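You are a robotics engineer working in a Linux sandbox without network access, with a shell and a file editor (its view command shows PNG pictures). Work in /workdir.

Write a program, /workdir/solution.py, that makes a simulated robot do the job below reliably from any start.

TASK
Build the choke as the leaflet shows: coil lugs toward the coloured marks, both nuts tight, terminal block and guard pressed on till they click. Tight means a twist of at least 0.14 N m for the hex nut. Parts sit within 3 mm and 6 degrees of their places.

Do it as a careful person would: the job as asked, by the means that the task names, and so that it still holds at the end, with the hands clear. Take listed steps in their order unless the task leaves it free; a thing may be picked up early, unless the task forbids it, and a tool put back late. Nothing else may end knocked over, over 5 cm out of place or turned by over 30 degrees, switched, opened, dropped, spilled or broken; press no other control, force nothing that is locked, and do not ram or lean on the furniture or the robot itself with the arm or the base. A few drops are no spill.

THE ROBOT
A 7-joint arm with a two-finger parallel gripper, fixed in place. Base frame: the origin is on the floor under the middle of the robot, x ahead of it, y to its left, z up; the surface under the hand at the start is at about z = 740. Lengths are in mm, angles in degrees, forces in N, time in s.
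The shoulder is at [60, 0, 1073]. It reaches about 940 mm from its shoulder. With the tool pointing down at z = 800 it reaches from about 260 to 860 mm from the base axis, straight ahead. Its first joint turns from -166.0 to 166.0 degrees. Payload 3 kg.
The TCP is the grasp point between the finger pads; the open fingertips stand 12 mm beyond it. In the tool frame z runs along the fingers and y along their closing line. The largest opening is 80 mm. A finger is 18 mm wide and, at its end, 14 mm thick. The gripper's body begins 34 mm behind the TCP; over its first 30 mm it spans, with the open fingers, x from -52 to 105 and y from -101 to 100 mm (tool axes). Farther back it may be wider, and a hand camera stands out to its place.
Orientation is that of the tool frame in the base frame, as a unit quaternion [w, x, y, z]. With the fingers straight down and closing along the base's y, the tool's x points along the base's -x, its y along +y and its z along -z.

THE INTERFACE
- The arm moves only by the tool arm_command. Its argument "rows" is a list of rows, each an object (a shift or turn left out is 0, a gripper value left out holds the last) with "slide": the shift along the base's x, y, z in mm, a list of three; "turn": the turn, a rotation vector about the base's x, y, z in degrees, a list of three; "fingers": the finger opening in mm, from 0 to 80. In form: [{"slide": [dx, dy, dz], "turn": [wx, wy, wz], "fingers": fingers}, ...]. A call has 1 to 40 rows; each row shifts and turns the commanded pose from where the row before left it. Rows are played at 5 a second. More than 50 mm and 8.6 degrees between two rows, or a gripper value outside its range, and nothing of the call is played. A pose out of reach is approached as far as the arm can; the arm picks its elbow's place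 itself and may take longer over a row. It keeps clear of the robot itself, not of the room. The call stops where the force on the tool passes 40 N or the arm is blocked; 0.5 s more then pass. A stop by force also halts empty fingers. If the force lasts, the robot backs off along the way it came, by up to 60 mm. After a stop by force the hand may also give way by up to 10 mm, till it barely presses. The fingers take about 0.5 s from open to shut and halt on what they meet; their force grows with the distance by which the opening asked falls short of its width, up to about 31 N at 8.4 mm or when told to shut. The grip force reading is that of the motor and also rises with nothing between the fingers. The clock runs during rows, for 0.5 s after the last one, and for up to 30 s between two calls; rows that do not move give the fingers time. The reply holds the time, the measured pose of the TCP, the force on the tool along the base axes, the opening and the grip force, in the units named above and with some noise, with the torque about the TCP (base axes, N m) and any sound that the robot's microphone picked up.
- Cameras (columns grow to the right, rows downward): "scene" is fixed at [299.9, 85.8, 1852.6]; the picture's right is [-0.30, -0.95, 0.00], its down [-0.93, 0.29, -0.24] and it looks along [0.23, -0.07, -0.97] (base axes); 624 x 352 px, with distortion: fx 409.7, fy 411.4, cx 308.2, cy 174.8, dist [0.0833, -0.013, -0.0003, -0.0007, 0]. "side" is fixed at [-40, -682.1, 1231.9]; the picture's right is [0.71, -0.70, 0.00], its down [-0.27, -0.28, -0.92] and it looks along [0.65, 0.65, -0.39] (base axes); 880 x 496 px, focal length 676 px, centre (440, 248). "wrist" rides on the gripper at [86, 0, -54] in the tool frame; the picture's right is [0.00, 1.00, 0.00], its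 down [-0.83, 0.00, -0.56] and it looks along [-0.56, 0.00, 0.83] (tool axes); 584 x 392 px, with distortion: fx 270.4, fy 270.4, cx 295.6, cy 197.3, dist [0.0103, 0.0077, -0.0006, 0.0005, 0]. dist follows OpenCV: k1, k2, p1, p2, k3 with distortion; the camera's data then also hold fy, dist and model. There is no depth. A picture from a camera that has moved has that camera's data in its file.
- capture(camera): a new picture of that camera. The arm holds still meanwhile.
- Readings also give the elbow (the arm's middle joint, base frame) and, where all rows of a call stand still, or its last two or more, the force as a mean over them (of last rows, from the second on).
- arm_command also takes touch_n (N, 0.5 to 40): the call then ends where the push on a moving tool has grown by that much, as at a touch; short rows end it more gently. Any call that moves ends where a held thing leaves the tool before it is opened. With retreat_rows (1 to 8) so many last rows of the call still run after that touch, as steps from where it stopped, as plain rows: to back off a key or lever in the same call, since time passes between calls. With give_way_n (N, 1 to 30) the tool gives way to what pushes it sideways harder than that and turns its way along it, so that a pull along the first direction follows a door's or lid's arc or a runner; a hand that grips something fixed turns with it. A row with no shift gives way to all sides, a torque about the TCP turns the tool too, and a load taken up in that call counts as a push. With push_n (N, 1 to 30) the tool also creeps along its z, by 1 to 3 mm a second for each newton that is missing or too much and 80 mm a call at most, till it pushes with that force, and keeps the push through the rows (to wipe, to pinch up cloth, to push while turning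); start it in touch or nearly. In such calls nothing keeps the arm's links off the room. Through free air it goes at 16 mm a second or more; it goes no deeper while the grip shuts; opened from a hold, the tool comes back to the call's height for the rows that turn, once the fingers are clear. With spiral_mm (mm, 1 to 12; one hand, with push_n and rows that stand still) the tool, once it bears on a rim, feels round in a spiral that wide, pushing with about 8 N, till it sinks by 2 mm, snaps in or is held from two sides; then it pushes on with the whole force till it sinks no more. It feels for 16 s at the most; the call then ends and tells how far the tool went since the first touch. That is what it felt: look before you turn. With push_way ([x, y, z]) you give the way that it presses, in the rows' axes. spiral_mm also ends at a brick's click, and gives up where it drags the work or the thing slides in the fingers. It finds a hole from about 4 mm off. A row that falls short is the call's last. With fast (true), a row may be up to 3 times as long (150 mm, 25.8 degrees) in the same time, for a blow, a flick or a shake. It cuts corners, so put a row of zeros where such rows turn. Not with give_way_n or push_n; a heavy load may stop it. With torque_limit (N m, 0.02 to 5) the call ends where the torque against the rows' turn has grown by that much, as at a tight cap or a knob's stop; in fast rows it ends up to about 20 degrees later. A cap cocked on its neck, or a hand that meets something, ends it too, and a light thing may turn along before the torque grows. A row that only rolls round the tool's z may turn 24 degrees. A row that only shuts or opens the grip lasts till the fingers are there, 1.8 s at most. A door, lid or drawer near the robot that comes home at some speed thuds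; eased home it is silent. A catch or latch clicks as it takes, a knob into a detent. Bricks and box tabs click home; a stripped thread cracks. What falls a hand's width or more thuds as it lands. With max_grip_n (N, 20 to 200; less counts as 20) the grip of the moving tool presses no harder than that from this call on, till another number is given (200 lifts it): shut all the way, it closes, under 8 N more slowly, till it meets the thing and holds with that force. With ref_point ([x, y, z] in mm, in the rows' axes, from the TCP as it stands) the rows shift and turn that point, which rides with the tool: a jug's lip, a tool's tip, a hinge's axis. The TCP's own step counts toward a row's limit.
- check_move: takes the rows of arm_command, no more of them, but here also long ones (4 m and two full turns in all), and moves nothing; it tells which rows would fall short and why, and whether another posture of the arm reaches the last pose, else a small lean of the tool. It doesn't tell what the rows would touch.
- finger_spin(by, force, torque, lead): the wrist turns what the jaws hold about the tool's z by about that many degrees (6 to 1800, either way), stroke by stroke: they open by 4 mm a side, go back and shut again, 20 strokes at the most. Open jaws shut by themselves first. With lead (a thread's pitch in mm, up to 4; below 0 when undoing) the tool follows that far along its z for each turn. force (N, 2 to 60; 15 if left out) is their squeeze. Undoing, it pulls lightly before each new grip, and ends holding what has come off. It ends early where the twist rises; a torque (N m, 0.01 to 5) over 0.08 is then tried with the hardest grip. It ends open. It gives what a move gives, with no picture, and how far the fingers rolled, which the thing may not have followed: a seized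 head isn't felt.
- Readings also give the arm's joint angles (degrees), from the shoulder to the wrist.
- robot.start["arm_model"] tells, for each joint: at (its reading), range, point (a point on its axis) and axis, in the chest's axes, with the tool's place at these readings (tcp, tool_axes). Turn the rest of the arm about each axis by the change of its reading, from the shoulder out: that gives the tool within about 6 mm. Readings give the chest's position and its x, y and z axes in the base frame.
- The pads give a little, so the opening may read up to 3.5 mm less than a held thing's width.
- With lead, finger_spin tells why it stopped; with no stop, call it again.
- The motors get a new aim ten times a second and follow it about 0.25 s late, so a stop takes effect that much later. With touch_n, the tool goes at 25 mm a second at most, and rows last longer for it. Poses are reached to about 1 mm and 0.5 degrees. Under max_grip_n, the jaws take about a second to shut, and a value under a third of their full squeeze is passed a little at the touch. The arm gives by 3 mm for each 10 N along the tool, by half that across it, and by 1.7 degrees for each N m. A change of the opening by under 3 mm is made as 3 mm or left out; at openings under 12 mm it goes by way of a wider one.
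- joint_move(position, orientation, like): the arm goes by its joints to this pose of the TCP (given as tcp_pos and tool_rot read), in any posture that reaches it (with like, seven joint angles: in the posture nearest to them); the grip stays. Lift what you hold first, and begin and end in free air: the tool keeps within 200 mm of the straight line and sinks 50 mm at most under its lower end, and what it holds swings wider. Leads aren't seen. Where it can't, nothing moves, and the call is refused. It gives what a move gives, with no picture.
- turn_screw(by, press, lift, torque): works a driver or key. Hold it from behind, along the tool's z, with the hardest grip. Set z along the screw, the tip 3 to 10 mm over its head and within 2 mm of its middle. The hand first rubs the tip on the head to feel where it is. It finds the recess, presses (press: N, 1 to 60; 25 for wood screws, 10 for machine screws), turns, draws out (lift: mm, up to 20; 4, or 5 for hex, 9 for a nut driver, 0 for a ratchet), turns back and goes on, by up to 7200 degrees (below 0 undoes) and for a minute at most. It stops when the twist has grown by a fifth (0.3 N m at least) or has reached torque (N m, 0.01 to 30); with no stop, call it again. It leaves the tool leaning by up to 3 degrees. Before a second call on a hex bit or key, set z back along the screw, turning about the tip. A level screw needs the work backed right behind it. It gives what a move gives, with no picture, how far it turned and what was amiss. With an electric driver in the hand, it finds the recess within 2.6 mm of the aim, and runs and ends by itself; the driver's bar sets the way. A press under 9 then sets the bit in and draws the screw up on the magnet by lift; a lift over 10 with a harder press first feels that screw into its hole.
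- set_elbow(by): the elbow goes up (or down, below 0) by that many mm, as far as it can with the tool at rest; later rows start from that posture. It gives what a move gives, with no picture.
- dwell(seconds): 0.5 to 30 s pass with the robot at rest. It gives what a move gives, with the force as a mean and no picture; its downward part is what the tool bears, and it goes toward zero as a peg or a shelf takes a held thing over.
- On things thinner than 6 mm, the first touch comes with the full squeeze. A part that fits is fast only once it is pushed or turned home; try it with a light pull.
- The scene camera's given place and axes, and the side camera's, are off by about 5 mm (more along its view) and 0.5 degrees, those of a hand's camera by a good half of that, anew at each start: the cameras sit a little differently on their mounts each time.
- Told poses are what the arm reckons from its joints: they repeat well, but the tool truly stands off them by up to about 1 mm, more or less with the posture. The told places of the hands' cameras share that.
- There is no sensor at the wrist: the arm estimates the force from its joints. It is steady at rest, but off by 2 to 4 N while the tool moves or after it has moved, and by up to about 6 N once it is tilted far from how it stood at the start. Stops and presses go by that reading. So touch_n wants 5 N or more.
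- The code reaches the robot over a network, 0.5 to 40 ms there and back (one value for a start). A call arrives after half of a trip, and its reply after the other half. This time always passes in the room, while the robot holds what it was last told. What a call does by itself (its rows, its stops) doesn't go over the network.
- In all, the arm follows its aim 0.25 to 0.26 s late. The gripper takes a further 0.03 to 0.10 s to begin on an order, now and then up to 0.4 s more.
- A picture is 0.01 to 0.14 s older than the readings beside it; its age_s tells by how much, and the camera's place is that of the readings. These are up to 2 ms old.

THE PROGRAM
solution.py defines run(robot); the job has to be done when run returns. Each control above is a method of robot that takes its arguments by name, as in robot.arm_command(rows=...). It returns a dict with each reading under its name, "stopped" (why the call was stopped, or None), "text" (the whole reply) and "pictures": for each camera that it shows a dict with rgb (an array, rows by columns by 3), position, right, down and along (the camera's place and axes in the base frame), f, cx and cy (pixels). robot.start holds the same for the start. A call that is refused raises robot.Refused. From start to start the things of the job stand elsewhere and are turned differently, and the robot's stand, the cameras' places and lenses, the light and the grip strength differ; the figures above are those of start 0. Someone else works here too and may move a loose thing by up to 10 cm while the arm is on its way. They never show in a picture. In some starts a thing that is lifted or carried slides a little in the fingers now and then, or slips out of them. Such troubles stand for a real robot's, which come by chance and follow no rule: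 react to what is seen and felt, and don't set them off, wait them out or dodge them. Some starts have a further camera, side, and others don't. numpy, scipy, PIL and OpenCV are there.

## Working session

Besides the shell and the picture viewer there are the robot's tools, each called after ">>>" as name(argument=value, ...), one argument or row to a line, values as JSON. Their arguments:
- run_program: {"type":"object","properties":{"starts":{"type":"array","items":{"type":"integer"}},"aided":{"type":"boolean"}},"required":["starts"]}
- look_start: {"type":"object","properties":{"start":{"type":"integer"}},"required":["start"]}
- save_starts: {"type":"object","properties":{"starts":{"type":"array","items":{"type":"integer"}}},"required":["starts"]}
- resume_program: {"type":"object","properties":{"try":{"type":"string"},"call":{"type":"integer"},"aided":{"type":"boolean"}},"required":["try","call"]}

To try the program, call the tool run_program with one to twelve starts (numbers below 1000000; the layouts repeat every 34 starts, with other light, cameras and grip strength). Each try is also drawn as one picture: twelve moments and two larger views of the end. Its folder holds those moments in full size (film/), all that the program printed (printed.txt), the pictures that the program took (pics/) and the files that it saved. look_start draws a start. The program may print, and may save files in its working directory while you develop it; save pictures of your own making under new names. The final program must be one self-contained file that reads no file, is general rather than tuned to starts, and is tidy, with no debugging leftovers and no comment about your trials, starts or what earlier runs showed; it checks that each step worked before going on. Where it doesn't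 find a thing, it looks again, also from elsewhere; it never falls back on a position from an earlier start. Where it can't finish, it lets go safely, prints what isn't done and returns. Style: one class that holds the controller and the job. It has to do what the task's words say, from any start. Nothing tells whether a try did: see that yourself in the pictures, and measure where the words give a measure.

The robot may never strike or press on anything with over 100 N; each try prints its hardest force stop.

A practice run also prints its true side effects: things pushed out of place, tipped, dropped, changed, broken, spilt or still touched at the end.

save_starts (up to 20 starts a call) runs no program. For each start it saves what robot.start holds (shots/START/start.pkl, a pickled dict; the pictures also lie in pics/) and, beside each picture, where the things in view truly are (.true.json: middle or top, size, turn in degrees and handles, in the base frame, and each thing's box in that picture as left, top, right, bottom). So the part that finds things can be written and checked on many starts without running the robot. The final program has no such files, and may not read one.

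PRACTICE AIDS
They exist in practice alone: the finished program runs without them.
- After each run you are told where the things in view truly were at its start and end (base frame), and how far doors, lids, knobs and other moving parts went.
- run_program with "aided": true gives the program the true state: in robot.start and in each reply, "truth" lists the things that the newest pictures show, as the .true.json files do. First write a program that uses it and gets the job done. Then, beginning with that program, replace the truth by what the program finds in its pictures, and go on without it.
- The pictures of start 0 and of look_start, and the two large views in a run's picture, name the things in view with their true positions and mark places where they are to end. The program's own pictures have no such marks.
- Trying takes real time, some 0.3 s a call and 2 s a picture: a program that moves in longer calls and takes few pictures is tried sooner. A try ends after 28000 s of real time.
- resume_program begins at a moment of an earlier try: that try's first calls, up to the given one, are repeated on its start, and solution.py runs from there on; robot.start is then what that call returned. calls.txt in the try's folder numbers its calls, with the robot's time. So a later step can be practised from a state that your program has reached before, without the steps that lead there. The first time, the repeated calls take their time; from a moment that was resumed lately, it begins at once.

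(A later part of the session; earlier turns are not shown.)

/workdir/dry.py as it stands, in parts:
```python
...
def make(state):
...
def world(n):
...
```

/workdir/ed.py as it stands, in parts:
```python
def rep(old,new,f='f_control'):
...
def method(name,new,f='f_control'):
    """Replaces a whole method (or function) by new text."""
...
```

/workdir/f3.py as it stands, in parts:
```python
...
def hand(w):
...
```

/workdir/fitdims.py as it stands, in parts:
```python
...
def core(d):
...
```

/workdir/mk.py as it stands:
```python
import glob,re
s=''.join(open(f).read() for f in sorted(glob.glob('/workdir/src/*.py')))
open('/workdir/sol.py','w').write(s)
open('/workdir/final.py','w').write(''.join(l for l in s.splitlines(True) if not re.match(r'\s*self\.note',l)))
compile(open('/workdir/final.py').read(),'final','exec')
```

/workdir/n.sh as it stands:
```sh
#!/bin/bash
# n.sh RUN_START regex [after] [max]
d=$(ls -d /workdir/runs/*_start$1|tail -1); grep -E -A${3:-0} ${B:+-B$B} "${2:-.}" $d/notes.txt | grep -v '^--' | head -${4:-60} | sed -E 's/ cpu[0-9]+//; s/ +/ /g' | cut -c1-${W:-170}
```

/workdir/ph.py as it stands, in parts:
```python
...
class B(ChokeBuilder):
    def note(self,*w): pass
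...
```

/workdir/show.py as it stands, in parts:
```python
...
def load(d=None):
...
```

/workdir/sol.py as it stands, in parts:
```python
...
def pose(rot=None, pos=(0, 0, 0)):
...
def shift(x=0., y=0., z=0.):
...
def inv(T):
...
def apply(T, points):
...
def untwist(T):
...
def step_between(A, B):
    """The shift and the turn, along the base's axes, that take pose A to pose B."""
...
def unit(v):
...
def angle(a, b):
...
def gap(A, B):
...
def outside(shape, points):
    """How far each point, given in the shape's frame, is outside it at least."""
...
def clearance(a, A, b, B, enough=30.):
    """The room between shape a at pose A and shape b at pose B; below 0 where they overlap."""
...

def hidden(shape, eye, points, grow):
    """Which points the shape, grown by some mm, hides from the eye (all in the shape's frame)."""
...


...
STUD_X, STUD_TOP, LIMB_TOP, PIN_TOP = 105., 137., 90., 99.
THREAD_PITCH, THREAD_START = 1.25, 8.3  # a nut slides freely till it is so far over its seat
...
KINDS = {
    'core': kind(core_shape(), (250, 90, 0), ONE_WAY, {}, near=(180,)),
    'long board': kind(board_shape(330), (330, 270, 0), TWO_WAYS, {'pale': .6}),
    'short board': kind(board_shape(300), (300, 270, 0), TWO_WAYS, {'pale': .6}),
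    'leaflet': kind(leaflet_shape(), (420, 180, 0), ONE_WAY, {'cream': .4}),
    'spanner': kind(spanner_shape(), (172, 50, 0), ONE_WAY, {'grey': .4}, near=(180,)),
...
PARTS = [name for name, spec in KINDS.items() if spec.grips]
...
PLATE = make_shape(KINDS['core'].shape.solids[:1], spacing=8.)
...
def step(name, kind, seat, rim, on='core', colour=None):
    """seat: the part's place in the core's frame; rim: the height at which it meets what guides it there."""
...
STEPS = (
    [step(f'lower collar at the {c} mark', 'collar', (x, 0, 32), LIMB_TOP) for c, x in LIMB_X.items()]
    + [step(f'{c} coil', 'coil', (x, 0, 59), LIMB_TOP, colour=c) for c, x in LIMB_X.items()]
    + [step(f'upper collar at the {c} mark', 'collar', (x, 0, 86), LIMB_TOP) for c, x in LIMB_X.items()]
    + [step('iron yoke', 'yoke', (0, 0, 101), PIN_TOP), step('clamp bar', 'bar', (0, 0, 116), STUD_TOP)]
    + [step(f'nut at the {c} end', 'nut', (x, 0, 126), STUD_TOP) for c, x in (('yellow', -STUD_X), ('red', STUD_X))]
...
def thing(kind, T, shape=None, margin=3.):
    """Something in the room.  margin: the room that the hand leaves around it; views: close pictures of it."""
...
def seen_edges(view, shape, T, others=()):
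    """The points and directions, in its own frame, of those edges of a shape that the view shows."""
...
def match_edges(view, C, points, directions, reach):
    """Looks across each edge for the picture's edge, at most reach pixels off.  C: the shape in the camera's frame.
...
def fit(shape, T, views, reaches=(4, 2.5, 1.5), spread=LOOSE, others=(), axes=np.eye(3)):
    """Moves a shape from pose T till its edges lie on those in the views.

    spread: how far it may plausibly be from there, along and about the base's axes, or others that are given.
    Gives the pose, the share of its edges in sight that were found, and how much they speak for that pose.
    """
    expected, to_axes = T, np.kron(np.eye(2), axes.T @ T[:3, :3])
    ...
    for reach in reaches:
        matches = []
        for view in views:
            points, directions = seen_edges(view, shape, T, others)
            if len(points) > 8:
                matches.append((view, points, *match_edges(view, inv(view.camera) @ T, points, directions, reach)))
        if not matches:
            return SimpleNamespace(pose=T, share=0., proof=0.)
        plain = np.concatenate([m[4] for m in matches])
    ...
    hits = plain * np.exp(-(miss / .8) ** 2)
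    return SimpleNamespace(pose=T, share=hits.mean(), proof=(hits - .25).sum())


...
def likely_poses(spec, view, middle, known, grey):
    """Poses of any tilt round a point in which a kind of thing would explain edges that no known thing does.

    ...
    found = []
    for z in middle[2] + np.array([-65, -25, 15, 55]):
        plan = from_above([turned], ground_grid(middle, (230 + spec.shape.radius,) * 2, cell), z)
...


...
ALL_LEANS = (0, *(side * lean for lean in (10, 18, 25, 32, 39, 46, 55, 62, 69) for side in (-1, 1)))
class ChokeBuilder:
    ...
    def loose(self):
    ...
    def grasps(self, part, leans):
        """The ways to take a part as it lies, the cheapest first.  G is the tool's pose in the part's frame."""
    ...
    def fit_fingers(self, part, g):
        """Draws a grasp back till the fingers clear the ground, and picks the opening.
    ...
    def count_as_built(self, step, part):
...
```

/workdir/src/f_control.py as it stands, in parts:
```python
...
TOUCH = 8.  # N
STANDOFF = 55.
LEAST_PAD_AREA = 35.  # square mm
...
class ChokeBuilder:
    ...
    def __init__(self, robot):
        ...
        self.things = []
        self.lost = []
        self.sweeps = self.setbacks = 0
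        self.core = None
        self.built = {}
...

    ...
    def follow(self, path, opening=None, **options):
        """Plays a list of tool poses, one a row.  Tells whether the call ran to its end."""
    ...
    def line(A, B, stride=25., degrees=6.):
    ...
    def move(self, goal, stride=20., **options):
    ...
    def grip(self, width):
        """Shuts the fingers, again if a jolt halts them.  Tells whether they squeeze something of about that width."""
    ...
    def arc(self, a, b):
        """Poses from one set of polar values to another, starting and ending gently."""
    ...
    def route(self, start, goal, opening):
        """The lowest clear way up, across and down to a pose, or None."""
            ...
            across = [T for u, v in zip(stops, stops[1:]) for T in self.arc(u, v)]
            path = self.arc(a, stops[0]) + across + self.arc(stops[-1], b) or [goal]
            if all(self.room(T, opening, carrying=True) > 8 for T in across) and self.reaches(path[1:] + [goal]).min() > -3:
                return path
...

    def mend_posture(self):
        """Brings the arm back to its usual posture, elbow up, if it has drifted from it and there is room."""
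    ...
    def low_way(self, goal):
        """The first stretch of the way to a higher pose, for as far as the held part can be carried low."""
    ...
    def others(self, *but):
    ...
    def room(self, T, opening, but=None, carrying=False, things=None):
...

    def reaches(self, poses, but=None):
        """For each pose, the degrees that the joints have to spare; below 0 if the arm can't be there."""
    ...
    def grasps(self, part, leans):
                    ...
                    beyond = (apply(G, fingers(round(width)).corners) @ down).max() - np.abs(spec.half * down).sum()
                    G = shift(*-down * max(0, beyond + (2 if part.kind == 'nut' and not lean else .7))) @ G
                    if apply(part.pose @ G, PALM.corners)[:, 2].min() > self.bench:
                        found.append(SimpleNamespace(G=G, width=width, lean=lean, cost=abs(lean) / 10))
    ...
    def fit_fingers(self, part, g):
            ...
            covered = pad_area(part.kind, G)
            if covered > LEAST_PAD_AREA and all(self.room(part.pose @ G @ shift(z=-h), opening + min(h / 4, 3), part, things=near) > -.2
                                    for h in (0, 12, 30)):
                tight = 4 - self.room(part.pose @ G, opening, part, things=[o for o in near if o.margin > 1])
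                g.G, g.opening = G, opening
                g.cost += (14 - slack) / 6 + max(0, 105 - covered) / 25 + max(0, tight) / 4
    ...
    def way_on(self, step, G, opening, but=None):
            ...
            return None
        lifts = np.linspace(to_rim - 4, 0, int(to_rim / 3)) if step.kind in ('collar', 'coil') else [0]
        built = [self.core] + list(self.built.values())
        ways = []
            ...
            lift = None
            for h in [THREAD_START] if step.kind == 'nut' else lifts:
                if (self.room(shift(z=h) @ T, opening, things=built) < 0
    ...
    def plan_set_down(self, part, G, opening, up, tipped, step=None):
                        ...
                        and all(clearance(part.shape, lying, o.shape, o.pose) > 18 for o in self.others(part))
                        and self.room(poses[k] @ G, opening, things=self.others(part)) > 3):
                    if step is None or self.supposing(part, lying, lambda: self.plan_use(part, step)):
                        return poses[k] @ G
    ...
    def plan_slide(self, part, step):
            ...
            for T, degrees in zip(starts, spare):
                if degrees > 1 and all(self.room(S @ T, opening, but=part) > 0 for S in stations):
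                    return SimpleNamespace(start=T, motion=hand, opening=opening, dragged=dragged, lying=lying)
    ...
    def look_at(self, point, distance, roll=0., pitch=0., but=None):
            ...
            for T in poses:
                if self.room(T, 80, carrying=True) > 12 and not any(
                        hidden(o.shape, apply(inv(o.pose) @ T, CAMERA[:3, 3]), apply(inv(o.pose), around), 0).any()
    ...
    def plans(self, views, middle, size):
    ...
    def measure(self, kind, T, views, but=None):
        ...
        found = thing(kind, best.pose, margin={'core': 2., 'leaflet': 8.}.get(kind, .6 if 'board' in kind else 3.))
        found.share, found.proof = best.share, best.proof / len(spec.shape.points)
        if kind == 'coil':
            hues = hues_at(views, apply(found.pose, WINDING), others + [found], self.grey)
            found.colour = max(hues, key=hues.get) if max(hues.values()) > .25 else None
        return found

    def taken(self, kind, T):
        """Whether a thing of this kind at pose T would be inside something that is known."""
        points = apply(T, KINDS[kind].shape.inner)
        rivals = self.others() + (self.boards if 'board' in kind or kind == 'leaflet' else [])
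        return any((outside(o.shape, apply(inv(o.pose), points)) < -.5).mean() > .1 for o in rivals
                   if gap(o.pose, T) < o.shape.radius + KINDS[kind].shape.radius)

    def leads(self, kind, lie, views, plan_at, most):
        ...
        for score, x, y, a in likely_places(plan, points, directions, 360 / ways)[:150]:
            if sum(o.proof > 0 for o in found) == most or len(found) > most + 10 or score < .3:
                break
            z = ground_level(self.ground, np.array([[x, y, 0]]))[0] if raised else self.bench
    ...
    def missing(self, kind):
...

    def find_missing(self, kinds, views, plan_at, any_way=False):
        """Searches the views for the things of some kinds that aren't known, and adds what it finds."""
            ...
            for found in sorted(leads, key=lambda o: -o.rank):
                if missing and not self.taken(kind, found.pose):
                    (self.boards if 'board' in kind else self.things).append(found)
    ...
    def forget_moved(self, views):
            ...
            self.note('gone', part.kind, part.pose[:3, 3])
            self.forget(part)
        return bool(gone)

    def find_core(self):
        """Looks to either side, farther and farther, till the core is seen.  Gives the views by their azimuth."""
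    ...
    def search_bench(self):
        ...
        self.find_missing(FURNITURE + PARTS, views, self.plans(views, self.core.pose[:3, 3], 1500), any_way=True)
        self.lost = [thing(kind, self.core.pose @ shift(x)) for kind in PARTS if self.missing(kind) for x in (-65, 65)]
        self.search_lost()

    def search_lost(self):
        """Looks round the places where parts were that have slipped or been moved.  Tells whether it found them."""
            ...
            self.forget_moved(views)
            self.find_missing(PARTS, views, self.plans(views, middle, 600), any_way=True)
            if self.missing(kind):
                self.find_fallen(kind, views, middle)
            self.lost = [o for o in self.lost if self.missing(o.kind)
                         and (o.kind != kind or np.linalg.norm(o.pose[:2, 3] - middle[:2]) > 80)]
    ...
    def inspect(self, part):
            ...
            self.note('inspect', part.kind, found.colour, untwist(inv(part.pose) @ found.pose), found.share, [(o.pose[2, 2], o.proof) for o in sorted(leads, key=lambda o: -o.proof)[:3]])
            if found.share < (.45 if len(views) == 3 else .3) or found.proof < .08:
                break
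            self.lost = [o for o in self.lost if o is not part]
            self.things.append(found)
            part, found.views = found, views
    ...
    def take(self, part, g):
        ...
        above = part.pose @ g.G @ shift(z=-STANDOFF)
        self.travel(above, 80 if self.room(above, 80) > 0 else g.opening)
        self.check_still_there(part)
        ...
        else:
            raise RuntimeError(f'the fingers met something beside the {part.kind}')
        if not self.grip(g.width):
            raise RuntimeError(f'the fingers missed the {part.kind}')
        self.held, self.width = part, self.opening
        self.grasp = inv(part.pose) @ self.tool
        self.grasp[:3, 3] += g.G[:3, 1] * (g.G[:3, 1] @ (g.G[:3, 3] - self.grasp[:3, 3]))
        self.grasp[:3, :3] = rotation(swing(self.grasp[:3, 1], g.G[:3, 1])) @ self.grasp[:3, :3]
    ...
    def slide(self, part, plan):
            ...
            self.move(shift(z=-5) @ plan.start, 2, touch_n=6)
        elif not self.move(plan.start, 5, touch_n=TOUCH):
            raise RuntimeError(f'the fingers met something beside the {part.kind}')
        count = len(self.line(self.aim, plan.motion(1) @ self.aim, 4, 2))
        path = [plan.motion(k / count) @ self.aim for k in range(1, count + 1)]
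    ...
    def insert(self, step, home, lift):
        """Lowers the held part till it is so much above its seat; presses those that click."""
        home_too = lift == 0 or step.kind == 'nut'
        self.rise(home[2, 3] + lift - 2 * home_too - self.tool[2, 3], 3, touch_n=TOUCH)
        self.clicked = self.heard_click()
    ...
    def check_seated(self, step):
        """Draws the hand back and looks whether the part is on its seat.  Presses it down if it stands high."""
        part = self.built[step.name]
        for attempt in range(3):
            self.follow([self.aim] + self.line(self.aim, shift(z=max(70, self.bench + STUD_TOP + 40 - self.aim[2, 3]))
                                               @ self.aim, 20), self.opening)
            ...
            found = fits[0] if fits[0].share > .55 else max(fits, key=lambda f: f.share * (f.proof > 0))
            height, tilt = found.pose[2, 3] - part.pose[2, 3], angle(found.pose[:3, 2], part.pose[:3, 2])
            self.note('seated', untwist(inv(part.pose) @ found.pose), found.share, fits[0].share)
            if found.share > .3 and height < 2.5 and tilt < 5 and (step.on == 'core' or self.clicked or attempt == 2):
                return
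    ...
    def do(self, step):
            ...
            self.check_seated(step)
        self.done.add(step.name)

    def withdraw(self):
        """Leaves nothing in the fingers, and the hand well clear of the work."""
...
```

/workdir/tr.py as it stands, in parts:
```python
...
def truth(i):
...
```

```bash
cd /workdir && cp -r src src_022 && cat > x.py <<'E'
from ed import *
rep("""        self.lost = []
        self.sweeps""","""        self.lost = []
        self.barred = []
        self.sweeps""")
rep("""            path = self.arc(a, stops[0]) + across + self.arc(stops[-1], b) or [goal]
""","""            path = self.arc(a, stops[0]) + across + self.arc(stops[-1], b) or [goal]
""")
method('travel','''
    def paced(self, path, opening):
        """A path with more rows where it passes close to something, so that the hand goes slowly there."""
        rooms = [self.room(T, opening, carrying=True) for T in [self.aim] + path]
        return [T for A, B, a, b in zip([self.aim] + path, path, rooms, rooms[1:])
                for T in self.line(A, B, max(10, 2 * min(a, b)), 8.5)]

    def travel(self, goal, opening=None):
        self.mend_posture()
        low, widest = self.low_way(goal), max(self.opening, opening or 0)
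        path = self.route(low[-1] if low else self.aim, goal, widest)
        if path is None:
            raise RuntimeError('there is no clear way for the arm')
        if not self.follow(self.paced(low + path, widest) + [goal], opening):
            self.barred.append(goal)
            raise RuntimeError('the arm was stopped on its way')
''')
rep('''    def reaches(self, poses, but=None):''','''    def free_above(self, T, opening, but=None, things=None):
        """Whether the hand can come straight down to pose T, and has not been stopped there before."""
        if any(gap(T, B) < 15 and np.linalg.norm(step_between(T, B)[3:]) < 14 for B in self.barred[-4:]):
            return False
        return all(self.room(shift(z=h) @ T, opening, but, things=things) > -.2
                   for h in np.arange(0, max(self.bench + STUD_TOP + 25 - T[2, 3], 1), 11))

    def reaches(self, poses, but=None):''')
rep('''            if covered > LEAST_PAD_AREA and all(self.room(part.pose @ G @ shift(z=-h), opening + min(h / 4, 3), part, things=near) > -.2
                                    for h in (0, 12, 30)):
                tight = 4 - self.room(part.pose @ G, opening, part, things=[o for o in near if o.margin > 1])
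''','''            T = part.pose @ G
            if (covered > LEAST_PAD_AREA
                    and all(self.room(T @ shift(z=-h), opening, part, things=near) > -.2 for h in (0, 4, 8, 13, 20, 30, 42))
                    and all(self.free_above(T @ shift(z=-h), opening, part, near) for h in (0, STANDOFF))):
                tight = 4 - self.room(T, opening, part, things=[o for o in near if o.margin > 1])
''')
rep('''                        and self.room(poses[k] @ G, opening, things=self.others(part)) > 3):''',
'''                        and self.room(poses[k] @ G, opening, things=self.others(part)) > 3
                        and all(self.free_above(poses[k] @ G @ shift(z=-d), opening, things=self.others(part)) for d in (0, 45))):''')
rep('''                if degrees > 1 and all(self.room(S @ T, opening, but=part) > 0 for S in stations):''',
'''                if (degrees > 1 and all(self.room(S @ T, opening, but=part) > 0 for S in stations)
                        and all(self.free_above(S @ T, opening, but=part) for S in (shift(), hand(1)))):''')
rep('''                if self.room(T, 80, carrying=True) > 12 and not any(''','''                if self.room(T, 80, carrying=True) > 12 and self.free_above(T, 80) and not any(''')
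rep('''        self.travel(above, 80 if self.room(above, 80) > 0 else g.opening)''','''        self.travel(above, 80 if self.free_above(above, 80) else g.opening)''')
rep('''        else:
            raise RuntimeError(f'the fingers met something beside the {part.kind}')
        if not self.grip''','''        else:
            self.barred.append(goal)
            raise RuntimeError(f'the fingers met something beside the {part.kind}')
        if not self.grip''')
rep('''        elif not self.move(plan.start, 5, touch_n=TOUCH):
''','''        elif not self.move(plan.start, 5, touch_n=TOUCH):
            self.barred.append(plan.start)
''')
rep('''        self.done.add(step.name)
''','''        self.done.add(step.name)
        self.barred = []
''')
# grasp depth
rep('''                    G = shift(*-down * max(0, beyond + (2 if part.kind == 'nut' and not lean else .7))) @ G
''','''                    short = 2 if np.abs(spec.half * down).sum() > 5 and not (lean and part.kind == 'nut') else .7
                    G = shift(*-down * max(0, beyond + short)) @ G
''')
rep('''        lifts = np.linspace(to_rim - 4, 0, int(to_rim / 3)) if step.kind in ('collar', 'coil') else [0]
''','''        sinking = np.linspace(to_rim - 4, 0, int(to_rim / 3))
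        lifts = {'collar': sinking, 'coil': sinking, 'yoke': (2, 0), 'nut': [THREAD_START]}.get(step.kind, [0])
''')
rep('''            for h in [THREAD_START] if step.kind == 'nut' else lifts:''','''            for h in lifts:''')
rep('''        home_too = lift == 0 or step.kind == 'nut'
''','''        home_too = lift < 2.5 or step.kind == 'nut'
''')
rep('''            height, tilt = found.pose[2, 3] - part.pose[2, 3], angle(found.pose[:3, 2], part.pose[:3, 2])
''','''            high = (apply(found.pose, ends) - apply(part.pose, ends))[:, 2].max() > 3 + part.shape.radius / 35
            level = angle(found.pose[:3, 2], part.pose[:3, 2]) < 6
''')
rep('''            if found.share > .3 and height < 2.5 and tilt < 5 and (''','''            if found.share > .3 and level and not high and (''')
rep('''        part = self.built[step.name]
        for attempt in range(3):''','''        part = self.built[step.name]
        ends = np.outer((-1, 1), KINDS[step.kind].half * X)
        for attempt in range(3):''')
rep('''        self.forget(part)
        raise RuntimeError(f'the {step.name} is not on its seat')''','''        self.forget(part)
        if found.share > .45:
            self.things.append(thing(part.kind, found.pose))
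        raise RuntimeError(f'the {step.name} is not on its seat')''')
E
python x.py && python mk.py && grep -n "lift - 2" src/f_control.py
```

```text
980:        self.rise(home[2, 3] + lift - 2 * home_too - self.tool[2, 3], 3, touch_n=TOUCH)
```

```bash
cd /workdir && cat > x.py <<'E'
import pickle,numpy as np
A=pickle.load(open('v/ph.pkl','rb'))
np.set_printoptions(suppress=True,precision=2,linewidth=200)
for k in ['coil','collar','bar','yoke','block','guard','nut']:
    for t in (1,0):
        X=np.array([a[2:6] for a in A if a[0]==t and a[1]==k])
        if len(X): print(k,'true' if t else 'FALSE',len(X),*(np.percentile(X,p,0) for p in ((0,5,50) if t else (50,90,100))))
for k in('coil','yoke','bar'):
    for a in sorted([a for a in A if a[0]==0 and a[1]==k],key=lambda a:-a[2])[:7]: print(k,np.array(a[2:6]),a[6],np.array(a[7]))
E
python x.py
```

```text
coil true 72 [0.09 0.45 0.37 0.33] [0.51 0.49 0.47 0.49] [1.   0.74 0.72 0.75]
coil FALSE 26 [0.22 0.5  0.53 0.53] [0.28 0.64 0.71 0.69] [0.38 0.98 0.98 0.98]
collar true 143 [0.15 0.41 0.33 0.29] [0.4  0.49 0.47 0.45] [0.93 0.7  0.71 0.7 ]
bar true 24 [0.23 0.53 0.56 0.4 ] [0.46 0.57 0.57 0.46] [0.96 0.75 0.8  0.66]
bar FALSE 47 [0.3  0.44 0.49 0.18] [0.39 0.5  0.63 0.29] [0.5  0.58 0.66 0.36]
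yoke true 24 [0.19 0.42 0.48 0.12] [0.21 0.46 0.56 0.16] [0.84 0.7  0.72 0.64]
yoke FALSE 27 [0.3  0.49 0.53 0.39] [0.51 0.63 0.68 0.57] [1.09 0.84 0.83 0.86]
block true 24 [0.33 0.39 0.37 0.37] [0.5  0.47 0.42 0.38] [0.85 0.65 0.7  0.62]
guard true 24 [0.37 0.45 0.52 0.31] [0.52 0.54 0.55 0.32] [0.95 0.71 0.73 0.69]
nut true 47 [0.39 0.44 0.46 0.39] [0.41 0.45 0.52 0.44] [0.79 0.65 0.76 0.63]
nut FALSE 1 [0.22 0.74 0.96 0.69] [0.22 0.74 0.96 0.69] [0.22 0.74 0.96 0.69]
coil [0.38 0.42 0.28 0.54] start24 [120. 265.  34.]
coil [0.3  0.98 0.98 0.98] start33 [-139.  434.   30.]
coil [0.28 0.63 0.58 0.67] start10 [ -70. -243.   39.]
coil [0.27 0.42 0.51 0.32] start17 [165. 230.  28.]
coil [0.27 0.61 0.61 0.61] start30 [105. 222.  34.]
coil [0.26 0.43 0.55 0.32] start21 [ 86. 266.  35.]
coil [0.25 0.42 0.31 0.52] start20 [172. 263.  30.]
yoke [1.09 0.84 0.83 0.86] start24 [431.  84.  19.]
yoke [0.64 0.62 0.64 0.57] start31 [ -60. -296.   19.]
yoke [0.59 0.62 0.69 0.42] start12 [279.  65.  25.]
yoke [0.46 0.58 0.59 0.56] start24 [ -2. -37.  21.]
yoke [0.42 0.59 0.62 0.53] start30 [  1. -36.  17.]
yoke [0.4  0.63 0.66 0.57] start2 [-12.  35.  20.]
yoke [0.38 0.43 0.5  0.23] start29 [  6. -36.  17.]
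bar [0.5  0.58 0.66 0.21] start16 [  2. -39.  17.]
bar [0.41 0.51 0.56 0.22] start24 [ -9. -36.  19.]
bar [0.41 0.58 0.65 0.27] start2 [-8. 34. 16.]
bar [0.4  0.58 0.65 0.25] start2 [ 4. 34. 16.]
bar [0.4  0.48 0.54 0.17] start3 [  7. -39.  16.]
bar [0.39 0.47 0.6  0.15] start9 [-110.  269.    2.]
bar [0.38 0.56 0.63 0.3 ] start19 [-29. 283.   2.]
```

```bash
cd /workdir && for s in 24 31 12 29; do echo "== $s"; ./n.sh $s "(found|gone|inspect|fallen) yoke" 0 8; done; grep -h "found yoke" runs/02[12]_*/notes.txt | awk '{print $(NF-1),$NF}' | sort -k2 -n | head -8
```

```text
== 24
93 c59 v26 found yoke None [793.06 -88.43 750.22 73.57 51.77 51.23] 0.49 0.28
480 c294 v90 inspect yoke None [106.58 25.37 -39.02 7.17 -31.77 1.51] 0.76 ((-0.04 0.29) (-0.05 0.19) (0.99 0.18))
505 c309 v93 inspect yoke None [ 15.99 -1.27 -0.05 -89.83 -0.13 0.15] 0.84 ((1.00 0.39) (0.02 0.22) (0.05 0.16))
510 c312 v94 inspect yoke None [-0.06 -0.12 -0.17 0.16 -0.1 0.05] 0.78 ((1.00 0.73) (1.00 0.73) (0.31 0.25))
514 c314 v95 inspect yoke None [ 0.1 -0.18 -0.31 0.06 0.02 -0.04] 0.75 ((1.00 1.04) (1.00 1.03) (0.01 0.32))
== 31
52 c34 v15 found yoke None [ 776.26 -268.05 754.23 0.67 0.39 72.76] 0.50 0.34
579 c351 v104 inspect yoke None [ 3.34 -3.44 -8.21 -2.08 0.81 -0.61] 0.52 ((1.00 0.11))
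585 c354 v105 inspect yoke None [-0.08 -0.32 -1.13 1.2 -1.35 0.81] 0.43 ((1.00 0.13))
591 c356 v106 inspect yoke None [ 0.43 -0.89 1.48 -5.74 0.26 -0.1 ] 0.44 ((0.99 0.18))
602 c362 v109 found yoke None [ 553.59 -296.69 757.59 0.45 0.55 95.2 ] 0.66 0.43
608 c364 v110 inspect yoke None [-0.72 0.2 0.95 -0.94 -0.26 -0.13] 0.57 ((1.00 0.23) (0.99 0.19))
612 c366 v111 inspect yoke None [ 0.33 -0.26 0.05 0.16 0.39 -0.12] 0.59 ((1.00 0.46) (1.00 0.46) (0.04 0.18))
618 c368 v112 inspect yoke None [-0.29 0.1 0.12 -0.01 -0.16 0.07] 0.59 ((1.00 0.70) (1.00 0.70))
== 12
53 c35 v15 found yoke None [444.02 266.29 761.66 35.78 85.36 111.06] 0.47 0.29
418 c272 v79 inspect yoke None [ 0.49 -4.33 1.91 15.5 -0.24 -0.25] 0.48 ((-0.01 0.11))
422 c274 v80 inspect yoke None [-0.25 0.07 0. 0.86 0.21 0.43] 0.28 ((-0.03 0.02))
439 c281 v83 found yoke None [455.26 260.07 757.46 41.79 100.23 101.01] 0.62 0.38
444 c283 v84 inspect yoke None [-0.2 0.44 0.08 0.33 -1.46 -0.03] 0.27 ((0.00 0.01))
458 c289 v87 found yoke None [456.23 260.32 756.6 0.11 -0.29 134.82] 0.49 0.24
463 c291 v88 inspect yoke None [-0.24 0.65 2.82 -7.44 2.64 -2.7 ] 0.43 ((0.99 0.07))
476 c297 v91 found yoke None [713.75 136.7 758.49 0.15 -0.09 127.13] 0.74 0.59
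== 29
52 c34 v15 found yoke None [ 522.7 -408.42 752.17 89.83 8.93 8.93] 0.72 0.93
566 c330 v96 inspect yoke None [-0.25 0.01 0.89 -0.22 0.17 0.26] 0.78 ((0.00 0.36) (0.00 0.36) (0.99 0.21))
601 c345 v98 inspect yoke None [-0.53 -0. -0.43 0.68 0.11 -0.03] 0.72 ((-0.00 0.33) (0.00 0.20) (0.00 0.20))
627 c359 v100 inspect yoke None [-0.27 -0.45 0.13 -0.27 0.47 -0.42] 0.74 ((1.00 0.35) (0.16 0.24) (0.99 0.23))
0.49 0.24
0.43 0.27
0.49 0.28
0.47 0.29
0.89 0.29
0.50 0.34
0.50 0.36
0.62 0.38
```

```bash
cd /workdir && cat > x.py <<'E'
from ed import *
rep("""        self.barred = []
        self.sweeps""","""        self.doubted = []
        self.barred = []
        self.sweeps""")
rep('''def hidden(shape, eye''','''def overlap(a, A, b, B):
    """Whether a good share of shape a at pose A is inside shape b at pose B."""
    return gap(A, B) < a.radius + b.radius and (outside(b, apply(inv(B) @ A, a.inner)) < -.5).mean() > .1


def hidden(shape, eye''','a_geometry')
method('taken','''
    def taken(self, kind, T):
        """Whether a thing of this kind at pose T would be inside something that is known."""
        rivals = self.others() + (self.boards if 'board' in kind or kind == 'leaflet' else [])
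        return any(overlap(KINDS[kind].shape, T, o.shape, o.pose) for o in rivals)
''')
rep('''            if sum(o.proof > 0 for o in found) == most or len(found) > most + 10 or score < .3:
''','''            plain = sum(o.share > (.6 if kind in PARTS and len(views) > 3 else .25) for o in found)
            if plain == most or len(found) > most + 10 or score < .3:
''')
rep('''        found.share, found.proof = best.share, best.proof / len(spec.shape.points)
''','''        found.share, found.proof = best.share, best.proof / len(spec.shape.points)
        found.proof /= 1 + sum(o.kind == kind and overlap(o.shape, o.pose, found.shape, found.pose) for o in self.doubted)
        if kind == 'bar':  # any two long edges would pass for its sides
            found.proof *= min(1, best.crosswise / .5) ** 2
''')
rep('''            return SimpleNamespace(pose=T, share=0., proof=0.)''','''            return SimpleNamespace(pose=T, share=0., crosswise=0., proof=0.)''','c_vision')
rep('''        matches = []
        for view in views:
            points, directions = seen_edges(view, shape, T, others)
            if len(points) > 8:
                matches.append((view, points, *match_edges(view, inv(view.camera) @ T, points, directions, reach)))
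        if not''','''        matches, crosswise = [], []
        for view in views:
            points, directions = seen_edges(view, shape, T, others)
            if len(points) > 8:
                matches.append((view, points, *match_edges(view, inv(view.camera) @ T, points, directions, reach)))
                crosswise.extend(np.abs(directions[:, 0]) < .95)
        if not''','c_vision')
rep('''    return SimpleNamespace(pose=T, share=hits.mean(), proof=(hits - .25).sum())''','''    return SimpleNamespace(pose=T, share=hits.mean(), crosswise=hits[crosswise].sum() / max(sum(crosswise), 1),
                           proof=(hits - .25).sum())''','c_vision')
rep('''    Gives the pose, the share of its edges in sight that were found, and how much they speak for that pose.
''','''    Gives the pose, the share of its edges in sight that were found (of all, and of those that run crosswise to
    its x), and how much they speak for that pose.
''','c_vision')
rep('''    def find_missing(self, kinds, views, plan_at, any_way=False):''','''    def find_missing(self, kinds, views, plan_at, any_way=False, least_share=0.):''')
rep('''                if missing and not self.taken(kind, found.pose):''','''                if missing and found.share > least_share and not self.taken(kind, found.pose):''')
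rep('''            self.find_missing(PARTS, views, self.plans(views, middle, 600), any_way=True)
            if self.missing(kind):
                self.find_fallen(kind, views, middle)
''','''            plan_at = self.plans(views, middle, 600)
            self.find_missing(PARTS, views, plan_at, any_way=True, least_share=.66)
            if self.missing(kind):
                self.find_fallen(kind, views, plan_at, middle)
''')
method('find_fallen','''
    def find_fallen(self, kind, views, plan_at, middle):
        """Searches round a point for a part that may also lean on something or lie on top of it, and adds it."""
        spec, known = KINDS[kind], [o for o in self.others() if gap(o.pose, shift(*middle)) < 300 + o.shape.radius]
        leads = [o for lie in spec.lies for o in self.leads(kind, lie, views, plan_at, 2)]
        starts = [shift(z=h) @ self.core.pose @ step.seat for step in STEPS for h in range(0, 70, 6)
                  if step.kind == kind and step.name not in self.built]
        for view in sorted(views, key=lambda view: view.camera[2, 2]):
            if any(o.share > .66 for o in leads):
                break
            starts += [shift(*d * unit(T[:3, 3] - view.camera[:3, 3])) @ T for d in range(-24, 25, 8)
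                       for _, T in likely_poses(spec, view, middle, known + self.boards, self.grey)[:40]]
            fits = [fit(spec.shape, T, views, (5,), others=known) for T in starts
                    if apply(T, spec.shape.corners)[:, 2].min() > self.bench - 10]
            tilted = [self.measure(kind, f.pose, views) for f in sorted(fits, key=lambda f: -f.proof)[:12]]
            leads += [o for o in tilted if o.share > .5 and o.proof > .2
                      and any(clearance(o.shape, o.pose, q.shape, q.pose) < 4 for q in known + self.ground)]
            leads, starts = [o for o in leads if not self.taken(kind, o.pose)], []
        self.note('fallen', kind, [(untwist(inv(self.core.pose) @ o.pose).round(), o.share, o.proof) for o in sorted(leads, key=lambda o: -o.proof)[:2]])
        if leads:
            self.things.append(max(leads, key=lambda o: o.proof))
            self.count_if_seated(self.things[-1])
''')
rep('''            starts += [shift(*d * unit(T[:3, 3] - view.camera[:3, 3])) @ T for d in range(-24, 25, 8)
                       for _, T in likely_poses(spec, view, middle, known + self.boards, self.grey)[:40]]
''','''            starts += [shift(*d * unit(T[:3, 3] - view.camera[:3, 3])) @ T
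                       for _, T in likely_poses(spec, view, middle, known + self.boards, self.grey)[:40]
                       for d in range(-24, 25, 8)]
''')
rep('''(-65, -25, 15, 55)''' if False else '''np.array([-65, -25, 15, 55])''','''np.array([-65, -25, 15, 55, 95])''','d_search')
rep('''        self.lost = [thing(kind, self.core.pose @ shift(x)) for kind in PARTS if self.missing(kind) for x in (-65, 65)]
        self.search_lost()
''','''        self.lost = [thing(kind, self.core.pose @ shift(x)) for kind in PARTS if self.missing(kind) for x in (-65, 65)]
        if not self.search_lost():
            self.doubted = []
''')
rep('''            if found.share < (.45 if len(views) == 3 else .3) or found.proof < .08:
                break
''','''            if found.share < (.45 if len(views) == 3 else .3) or found.proof < .08:
                self.doubted.append(part)
                break
''')
rep('''        if not self.grip(g.width):
''','''        if not self.grip(g.width):
            if self.opening < 3:
                self.doubted.append(part)
                self.forget(part)
''')
rep('''        self.barred = []

''','''        self.doubted, self.barred = [], []

''')
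E
python x.py && python mk.py; sed -n '/def back_off/,/def attempt/p' src/f_control.py; cat keep.py; ls v/state*.pkl | wc -l
```

```text
    def back_off(self):
        """Draws the hand, and what it holds, clear of whatever it was at."""
        self.aim = self.aim if gap(self.aim, self.tool) < 3 else self.tool
        if not self.held and self.aim[2, 3] < self.bench + STUD_TOP + 30:
            self.set_fingers(self.opening + 8)
            self.move(self.aim @ shift(z=-30), 8)
        self.rise(max(0, self.bench + STUD_TOP + 60 - self.aim[2, 3]), 12)

    def attempt(self, name, action, times=8):
import glob,pickle,os
for f in sorted(glob.glob('runs/*/states.pkl')):
    S=pickle.load(open(f,'rb')); n=int(f.split('start')[1].split('/')[0])%34
    for k,s in list(S.items())[:1]:
        if k[0].startswith('lower collar at the yellow') and len(s['things'])==18 and len(s['ground'])==2 and not os.path.exists(f'v/state{n}.pkl'): pickle.dump(s,open(f'v/state{n}.pkl','wb'))
34
```

```bash
cd /workdir; export OMP_NUM_THREADS=1 OPENBLAS_NUM_THREADS=1; time timeout 570 python dry.py all 2>&1 | cut -c1-200
```

```text
0: cpu 12 motion 489s setbacks 0 collar(50,0)
1: cpu 12 motion 434s setbacks 2 bar(24,-10)
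    FAIL iron yoke: the yoke lies so that the hand cannot take it r=696 in core [ 93. 174.   8.] up [0. 0. 1.]
2: cpu 11 motion 450s setbacks 0 nut(13,10)
3: cpu 12 motion 480s setbacks 2 coil(48,-18) guard(33,-10)
    FAIL clamp bar: the bar lies so that the hand cannot take it r=775 in core [200. 174.   0.] up [0. 0. 1.]
4: cpu 13 motion 498s setbacks 0 coil(48,25) nut(13,-18)
5: cpu 14 motion 505s setbacks 0 collar(50,-10) PUSH block block(32,39)
6: cpu 17 motion 585s setbacks 0 coil(59,-39) collar(50,-18) PUSH block block(32,-10) PUSH guard guard(33,25)
7: cpu 14 motion 504s setbacks 0 nut(13,-10) block(32,-10)
8: cpu 14 motion 556s setbacks 0 collar(50,-18) collar(50,0) yoke(22,32) yoke(24,-62) guard(33,10)
9: cpu 12 motion 484s setbacks 0 coil(48,0) block(32,25)
10: cpu 14 motion 486s setbacks 0 collar(50,0) bar(24,-25)
11: cpu 15 motion 494s setbacks 0 coil(48,0)
12: cpu 34 motion 542s setbacks 2 nut(13,0) PUSH guard guard(33,-10) PUSH block block(32,-18)
    FAIL iron yoke: the yoke lies so that the hand cannot take it r=467 in core [ -3. -38.  21.] up [0. 1. 0.]
13: cpu 17 motion 511s setbacks 0 coil(48,46) DRAG bar bar(24,32)
14: cpu 16 motion 429s setbacks 2 coil(48,0)
    FAIL upper collar at the red mark: the collar lies so that the hand cannot take it r=242 in core [ 170. -165.    7.] up [0. 0. 1.]
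15: cpu 56 motion 583s setbacks 2 collar(50,0) nut(13,0) guard(33,39) PUSH block bar(24,-18) PUSH block block(32,10)
    FAIL iron yoke: the yoke lies so that the hand cannot take it r=734 in core [ 76. 240.  12.] up [0. 1. 0.]
16: cpu 15 motion 535s setbacks 0 coil(59,-25) collar(50,-32) guard(33,-10)
17: cpu 18 motion 503s setbacks 0 PUSH yoke nut(13,10) guard(33,-18)
18: cpu 11 motion 430s setbacks 0 coil(48,-18)
19: cpu 13 motion 460s setbacks 0 nut(13,10)
20: cpu 14 motion 504s setbacks 0 coil(48,10) block(32,18)
21: cpu 14 motion 516s setbacks 0 collar(50,46) block(32,18)
22: cpu 21 motion 600s setbacks 0 coil(59,25) DRAG collar collar(50,-10) yoke(22,-32) yoke(24,-62) bar(24,18) nut(15,32)
23: cpu 22 motion 630s setbacks 0 yoke(22,-32) yoke(24,62) nut(13,-10) nut(13,-18) PUSH block block(32,18) guard(33,10)
24: cpu 17 motion 538s setbacks 0 yoke(22,39) yoke(24,62) nut(15,-10)
25: cpu 16 motion 520s setbacks 0 coil(48,0) collar(50,-10) PUSH block guard(33,-25)
26: cpu 20 motion 568s setbacks 0 coil(59,-25) DRAG collar collar(50,0) nut(15,-18) guard(33,10)
27: cpu 17 motion 528s setbacks 0 nut(13,-10) PUSH block block(32,-18)
28: cpu 16 motion 491s setbacks 0 collar(50,0) DRAG bar nut(15,32)
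29: cpu 15 motion 516s setbacks 0 yoke(22,32) yoke(24,-62) nut(15,18)
30: cpu 19 motion 573s setbacks 0 yoke(22,-32) yoke(24,62) nut(15,-10) nut(15,32) PUSH block
31: cpu 18 motion 465s setbacks 4 collar(50,0) nut(13,0) guard(33,25)
    FAIL iron yoke: the yoke lies so that the hand cannot take it r=765 in core [ 161. -254.   15.] up [0. 0. 1.]
    FAIL clamp bar: the bar lies so that the hand cannot take it r=771 in core [ 160. -278.   12.] up [0. 0. 1.]
32: cpu 21 motion 544s setbacks 0 coil(48,0) nut(13,-32) DRAG block block(32,18)
33: cpu 14 motion 498s setbacks 0 collar(50,0) nut(13,10)
real	4m58.606s
user	9m46.342s
sys	0m0.421s
```

```bash
cd /workdir && cat tr.py; cat > sv.py <<'E'
"""Replays the parts search of logged surveys and compares with the truth."""
import glob,pickle,sys,time,json
import sol,tr
from sol import *
from multiprocessing import Pool
class R: pass
r=R(); r.start=pickle.load(open('shots/0/start.pkl','rb'))
class B(ChokeBuilder):
    def note(self,*w): pass
def one(d):
    L=pickle.load(open(d+'/log.pkl','rb')); s=list(pickle.load(open(d+'/states.pkl','rb')).values())[0]
    k=next(i for i,(v,T) in enumerate(L) if len(T)>15); V=[v for v,_ in L[:k-5]]
    for v in V: v.rgb=cv2.imdecode(v.rgb,1); v.camera=v.told@s['mount']
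    b=B(r); b.grey=s['grey']; b.things=[thing(o['kind'],o['pose']) for o in s['things'] if o['kind'] not in PARTS]; b.core=b.things[0]; b.boards=[thing(o['kind'],o['pose']) for o in s['ground']]
    t=time.process_time(); b.find_missing(PARTS,V,b.plans(V,b.core.pose[:3,3],1400)); t=time.process_time()-t
    n=int(d.split('start')[1])%34
    pickle.dump(dict(s,things=[dict(kind=o.kind,pose=o.pose,colour=o.colour,seated=False,margin=o.margin if o.kind!='core' else 2.,name=None,held=False) for o in b.things]),open(f'v/new{n}.pkl','wb'))
    TR=tr.truth(n); P=np.array([v['middle'] if 'middle' in v else v['top'] for v in TR.values()]) if isinstance(TR,dict) else None
    bad=[(o.kind,(inv(b.core.pose)@o.pose)[:3,3].round().tolist(),round(o.share,2),round(o.proof,2)) for o in b.loose() if np.linalg.norm(P[:,:2]-o.pose[:2,3],axis=1).min()>12]
    return f"{d[5:]} views {len(V)} cpu {t:.0f} missing {[k for k in PARTS if b.missing(k)]} bad {bad}"
if __name__=='__main__':
    for s in Pool(2).imap(one,sorted(glob.glob(sys.argv[1]))): print(s,flush=True)
E
python -c "
import tr; t=tr.truth(3); print(type(t)); print(list(t.items())[:2] if isinstance(t,dict) else t[:2])"
```

```text
import json,glob,numpy as np
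def truth(i):
    out=[]
    for f in sorted(glob.glob(f'shots/{i}/pics/*.true.json')):
        for t in json.load(open(f))['things']:
            if not any(o['name']==t['name'] and o['centre']==t['centre'] for o in out): out.append(t)
    return out
<class 'list'>
[{'name': 'choke core', 'centre': [485.0, 365.0, 808.0], 'size': [250.0, 90.0, 137.0], 'yaw': -43.0, 'tilt': 0, 'foot_top_z': [740.0, 877.0], 'box': [256, 168, 333, 223]}, {'name': 'insulating collar', 'centre': [299.0, 370.0, 744.0], 'size': [50.0, 52.0, 8.0], 'yaw': 102.0, 'tilt': 0, 'foot_top_z': [740.0, 748.0], 'box': [231, 200, 252, 220]}]
```

```bash
cd /workdir && sed -i "s/TR=tr.truth(n); P=.*/P=np.array([t['centre'] for t in tr.truth(n)])/" sv.py && export OMP_NUM_THREADS=1 OPENBLAS_NUM_THREADS=1; time python sv.py 'runs/02[012]_*' 2>&1 | cut -c1-220
```

```text
020_start1 views 11 cpu 10 missing [] bad []
020_start13 views 11 cpu 10 missing [] bad []
020_start14 views 11 cpu 10 missing [] bad []
020_start22 views 12 cpu 10 missing [] bad []
020_start26 views 11 cpu 10 missing [] bad []
020_start27 views 11 cpu 10 missing [] bad []
020_start28 views 11 cpu 11 missing [] bad []
020_start30 views 11 cpu 9 missing [] bad []
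020_start32 views 11 cpu 9 missing [] bad []
020_start5 views 11 cpu 10 missing [] bad [('yoke', [0.0, -40.0, 22.0], np.float64(0.54), np.float64(0.45))]
020_start6 views 14 cpu 9 missing [] bad []
020_start8 views 11 cpu 10 missing [] bad []
021_start10 views 35 cpu 13 missing [] bad []
021_start11 views 11 cpu 12 missing [] bad []
021_start12 views 11 cpu 11 missing [] bad []
021_start15 views 11 cpu 11 missing [] bad []
021_start16 views 11 cpu 12 missing [] bad []
021_start17 views 11 cpu 11 missing [] bad []
021_start18 views 11 cpu 11 missing [] bad []
021_start2 views 16 cpu 10 missing [] bad []
021_start3 views 11 cpu 12 missing [] bad []
021_start4 views 11 cpu 12 missing [] bad []
021_start7 views 11 cpu 12 missing [] bad []
021_start9 views 11 cpu 11 missing [] bad []
022_start1 views 11 cpu 11 missing [] bad []
022_start19 views 11 cpu 12 missing [] bad []
022_start20 views 11 cpu 9 missing [] bad [('nut', [463.0, 27.0, 6.0], np.float64(0.77), np.float64(1.05))]
022_start21 views 11 cpu 10 missing [] bad []
022_start22 views 12 cpu 11 missing [] bad []
022_start23 views 11 cpu 11 missing [] bad []
022_start24 views 11 cpu 10 missing [] bad []
022_start25 views 11 cpu 10 missing [] bad []
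022_start29 views 11 cpu 10 missing [] bad []
022_start30 views 11 cpu 11 missing [] bad []
022_start31 views 11 cpu 9 missing [] bad []
022_start33 views 11 cpu 11 missing [] bad []
real	3m19.151s
user	6m21.347s
sys	0m4.254s
```

```bash
cd /workdir && cat > x.py <<'E'
from sv import *
np.set_printoptions(suppress=True,precision=2,linewidth=200)
d='runs/020_start5'
L=pickle.load(open(d+'/log.pkl','rb')); s=list(pickle.load(open(d+'/states.pkl','rb')).values())[0]
k=next(i for i,(v,T) in enumerate(L) if len(T)>15); V=[v for v,_ in L[:k-5]]
for v in V: v.rgb=cv2.imdecode(v.rgb,1); v.camera=v.told@s['mount']
b=B(r); b.grey=s['grey']; b.things=[thing(o['kind'],o['pose']) for o in s['things'] if o['kind']!='yoke']; b.core=b.things[0]; b.boards=[thing(o['kind'],o['pose']) for o in s['ground']]
print([t for t in tr.truth(5) if 'yoke' in t['name']], [untwist(o['pose']) for o in s['things'] if o['kind']=='yoke'])
pa=b.plans(V,b.core.pose[:3,3],1400)
for lie in KINDS['yoke'].lies[:2]:
    print([(untwist(o.pose).round(),round(o.share,2),round(o.proof,2),round(o.rank,2)) for o in b.leads('yoke',lie,V,pa,2)])
T=[o['pose'] for o in s['things'] if o['kind']=='yoke'][0]
o=b.measure('yoke',T,V); print(o.share,o.proof)
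E
python x.py; ./n.sh 5 "(found|inspect) yoke"
```

```text
[{'name': 'iron yoke', 'centre': [668.0, 288.0, 759.0], 'size': [146.0, 24.0, 22.0], 'yaw': -90.0, 'tilt': 0, 'foot_top_z': [748.0, 770.0], 'box': [230, 262, 283, 290]}] [array([667.86, 287.09, 757.82,  -1.33,  -1.25,  90.46])]
[(array([380., 399., 757., -12., -19., 133.]), np.float64(0.4), np.float64(0.24), np.float64(0.82)), (array([668., 287., 758.,  -0.,  -0.,  90.]), np.float64(0.52), np.float64(0.57), np.float64(1.11)), (array([445., 133., 758.,  -1.,  -0., 128.]), np.float64(0.4), np.float64(0.3), np.float64(0.69))]
[(array([375., 402., 762.,  33.,  78., 117.]), np.float64(0.54), np.float64(0.45), np.float64(1.15)), (array([351., 426., 760.,  29.,  77., 112.]), np.float64(0.48), np.float64(0.32), np.float64(0.97)), (array([697., 449., 747.,  40.,  84., 101.]), np.float64(0.48), np.float64(0.23), np.float64(0.77)), (array([730., 426., 752.,  47.,  96.,  96.]), np.float64(0.83), np.float64(0.25), np.float64(0.77)), (array([507.,  53., 760.,  46.,  96.,  97.]), np.float64(0.44), np.float64(0.29), np.float64(0.8)), (array([632., 538., 750.,  34.,  70., 110.]), np.float64(0.8), np.float64(0.36), np.float64(0.86))]
0.5229179078205652 0.5694887009855796
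48 c32 v15 found yoke None [667.86 287.09 757.82 -1.33 -1.25 90.46] 0.54 0.60
412 c268 v72 inspect yoke None [ 0.67 0.1 0.63 2.08 0.08 -0.02] 0.70 ((1.00 0.30))
```

```bash
cd /workdir && cat > x.py <<'E'
from ed import *
rep('''        if kind == 'bar':  # any two long edges would pass for its sides
            found.proof *= min(1, best.crosswise / .5) ** 2
''','''        if kind == 'bar':  # any two long edges would pass for its sides
            found.proof *= min(1, best.crosswise / .5) ** 2
        if kind == 'yoke' and (np.abs(apply(inv(self.core.pose), best.pose[:3, 3])) < PLATE.high + (0, 0, 30)).all():
            found.proof *= .6  # so would those of the core's plate
''')
E
python x.py && python mk.py; export OMP_NUM_THREADS=1 OPENBLAS_NUM_THREADS=1; python sv.py 'runs/020_start5'; for f in v/new*.pkl; do cp $f ${f/new/state}; done; python dry.py 1,3,12,14,15,31,5,24| cut -c1-200
```

```text
020_start5 views 11 cpu 10 missing [] bad []
1: cpu 14 motion 477s setbacks 0 PUSH yoke bar(24,-10)
3: cpu 14 motion 480s setbacks 2 coil(48,-18) guard(33,-10)
    FAIL clamp bar: the bar lies so that the hand cannot take it r=775 in core [200. 174.   0.] up [0. 0. 1.]
12: cpu 16 motion 555s setbacks 0 yoke(22,-32) yoke(24,62) block(32,-32) PUSH guard guard(33,-10)
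14: cpu 17 motion 465s setbacks 0 coil(48,0) collar(50,39)
15: cpu 17 motion 553s setbacks 0 collar(50,0) bar(24,-18) PUSH block block(32,10) guard(33,39)
31: cpu 16 motion 487s setbacks 2 collar(50,0) nut(13,0) guard(33,25)
    FAIL clamp bar: the bar lies so that the hand cannot take it r=771 in core [ 160. -278.   12.] up [0. 0. 1.]
5: cpu 16 motion 504s setbacks 0 collar(50,-10) PUSH block block(32,39)
24: cpu 15 motion 475s setbacks 0 nut(13,-10)
```

```bash
cd /workdir && cat > x.py <<'E'
from dry import *
np.set_printoptions(suppress=True,precision=1,linewidth=200)
import tr
for n in (3,31):
    b=make(world(n))
    for st in STEPS[:10]:
        o=next(o for o in b.loose() if o.kind==st.kind and o.colour==st.colour); o.pose=b.core.pose@st.seat; b.count_as_built(st,o)
    p=next(o for o in b.loose() if o.kind=='bar'); print(n,untwist(p.pose),[(t['centre'],t['yaw'],t['tilt']) for t in tr.truth(n) if 'bar' in t['name']])
    for g in b.grasps(p,ALL_LEANS):
        T=p.pose@g.G
        def who(T,op): 
            r,k=min((b.room(T,op,p,things=[o]),o.kind) for o in b.ground+b.others()); return f'{r:.1f}{k[:5]}'
        print(g.lean,round(g.cost,1),[who(T@shift(z=-h),29) for h in(0,13,30,55)],[who(shift(z=h)@T@shift(z=-55),29) for h in (30,60,100)],b.fit_fingers(p,g))
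E
python x.py
```

```text
3 [749.1 355.6 739.8  -1.7  -7.9 150.7] [([749.0, 355.0, 747.0], 151.0, 0)]
0 0.0 ['-7.1bench', '-2.1long ', '14.8long ', '27.0bar'] ['27.0bar', '27.0bar', '27.0bar'] False
0 0.0 ['-7.1bench', '-2.1long ', '14.8long ', '27.0bar'] ['27.0bar', '27.0bar', '27.0bar'] False
-10 1.0 ['-7.0bench', '-2.3long ', '13.1long ', '27.0bar'] ['27.0bar', '27.0bar', '27.0bar'] False
10 1.0 ['-7.0bench', '-2.2long ', '13.7long ', '27.0bar'] ['27.0bar', '27.0bar', '27.0bar'] False
-10 1.0 ['-7.0bench', '-2.2long ', '13.7long ', '27.0bar'] ['27.0bar', '27.0bar', '27.0bar'] False
10 1.0 ['-7.0bench', '-2.3long ', '13.1long ', '27.0bar'] ['27.0bar', '27.0bar', '27.0bar'] False
31 [ 773.9 -292.3  751.3  -15.6  -11.    72.2] [([773.0, -292.0, 755.0], 73.0, 0)]
0 0.0 ['-4.4long ', '3.2long ', '19.4long ', '27.0bar'] ['27.0bar', '27.0bar', '27.0bar'] False
0 0.0 ['-4.4long ', '3.2long ', '19.4long ', '27.0bar'] ['27.0bar', '27.0bar', '27.0bar'] False
-10 1.0 ['-4.4long ', '3.1long ', '19.1long ', '27.0bar'] ['27.0bar', '27.0bar', '27.0bar'] False
10 1.0 ['-4.4long ', '3.0long ', '18.9long ', '27.0bar'] ['27.0bar', '27.0bar', '27.0bar'] False
-10 1.0 ['-4.4long ', '3.0long ', '18.9long ', '27.0bar'] ['27.0bar', '27.0bar', '27.0bar'] False
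10 1.0 ['-4.4long ', '3.1long ', '19.1long ', '27.0bar'] ['27.0bar', '27.0bar', '27.0bar'] False
-18 1.8 ['-4.4long ', '2.7long ', '18.1long ', '27.0bar'] ['27.0bar', '27.0bar', '27.0bar'] False
18 1.8 ['-4.5long ', '2.6long ', '17.9long ', '27.0bar'] ['27.0bar', '27.0bar', '27.0bar'] False
18 1.8 ['-4.4long ', '2.7long ', '18.1long ', '27.0bar'] ['27.0bar', '27.0bar', '27.0bar'] False
-25 2.5 ['-4.5long ', '2.2long ', '16.9long ', '27.0bar'] ['27.0bar', '27.0bar', '27.0bar'] False
25 2.5 ['-4.5long ', '2.0long ', '16.6long ', '27.0bar'] ['27.0bar', '27.0bar', '27.0bar'] False
25 2.5 ['-4.5long ', '2.2long ', '16.9long ', '27.0bar'] ['27.0bar', '27.0bar', '27.0bar'] False
-32 3.2 ['-6.4bar', '1.4long ', '14.3bar', '27.0bar'] ['27.0bar', '27.0bar', '27.0bar'] False
32 3.2 ['-4.3long ', '1.3long ', '15.0long ', '27.0bar'] ['27.0bar', '27.0bar', '27.0bar'] False
32 3.2 ['-4.4long ', '1.4long ', '15.2long ', '27.0bar'] ['27.0bar', '27.0bar', '27.0bar'] False
39 3.9 ['-4.3long ', '0.4long ', '12.9long ', '26.4long '] ['27.0bar', '27.0bar', '27.0bar'] False
39 3.9 ['-4.4long ', '0.6long ', '13.2long ', '24.5nut'] ['27.0bar', '27.0bar', '27.0bar'] False
46 4.6 ['-6.4long ', '-0.6long ', '10.6long ', '22.5long '] ['27.0bar', '27.0bar', '27.0bar'] False
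46 4.6 ['-6.2long ', '-0.5long ', '6.5nut', '14.1nut'] ['27.0bar', '27.0bar', '27.0bar'] False
```

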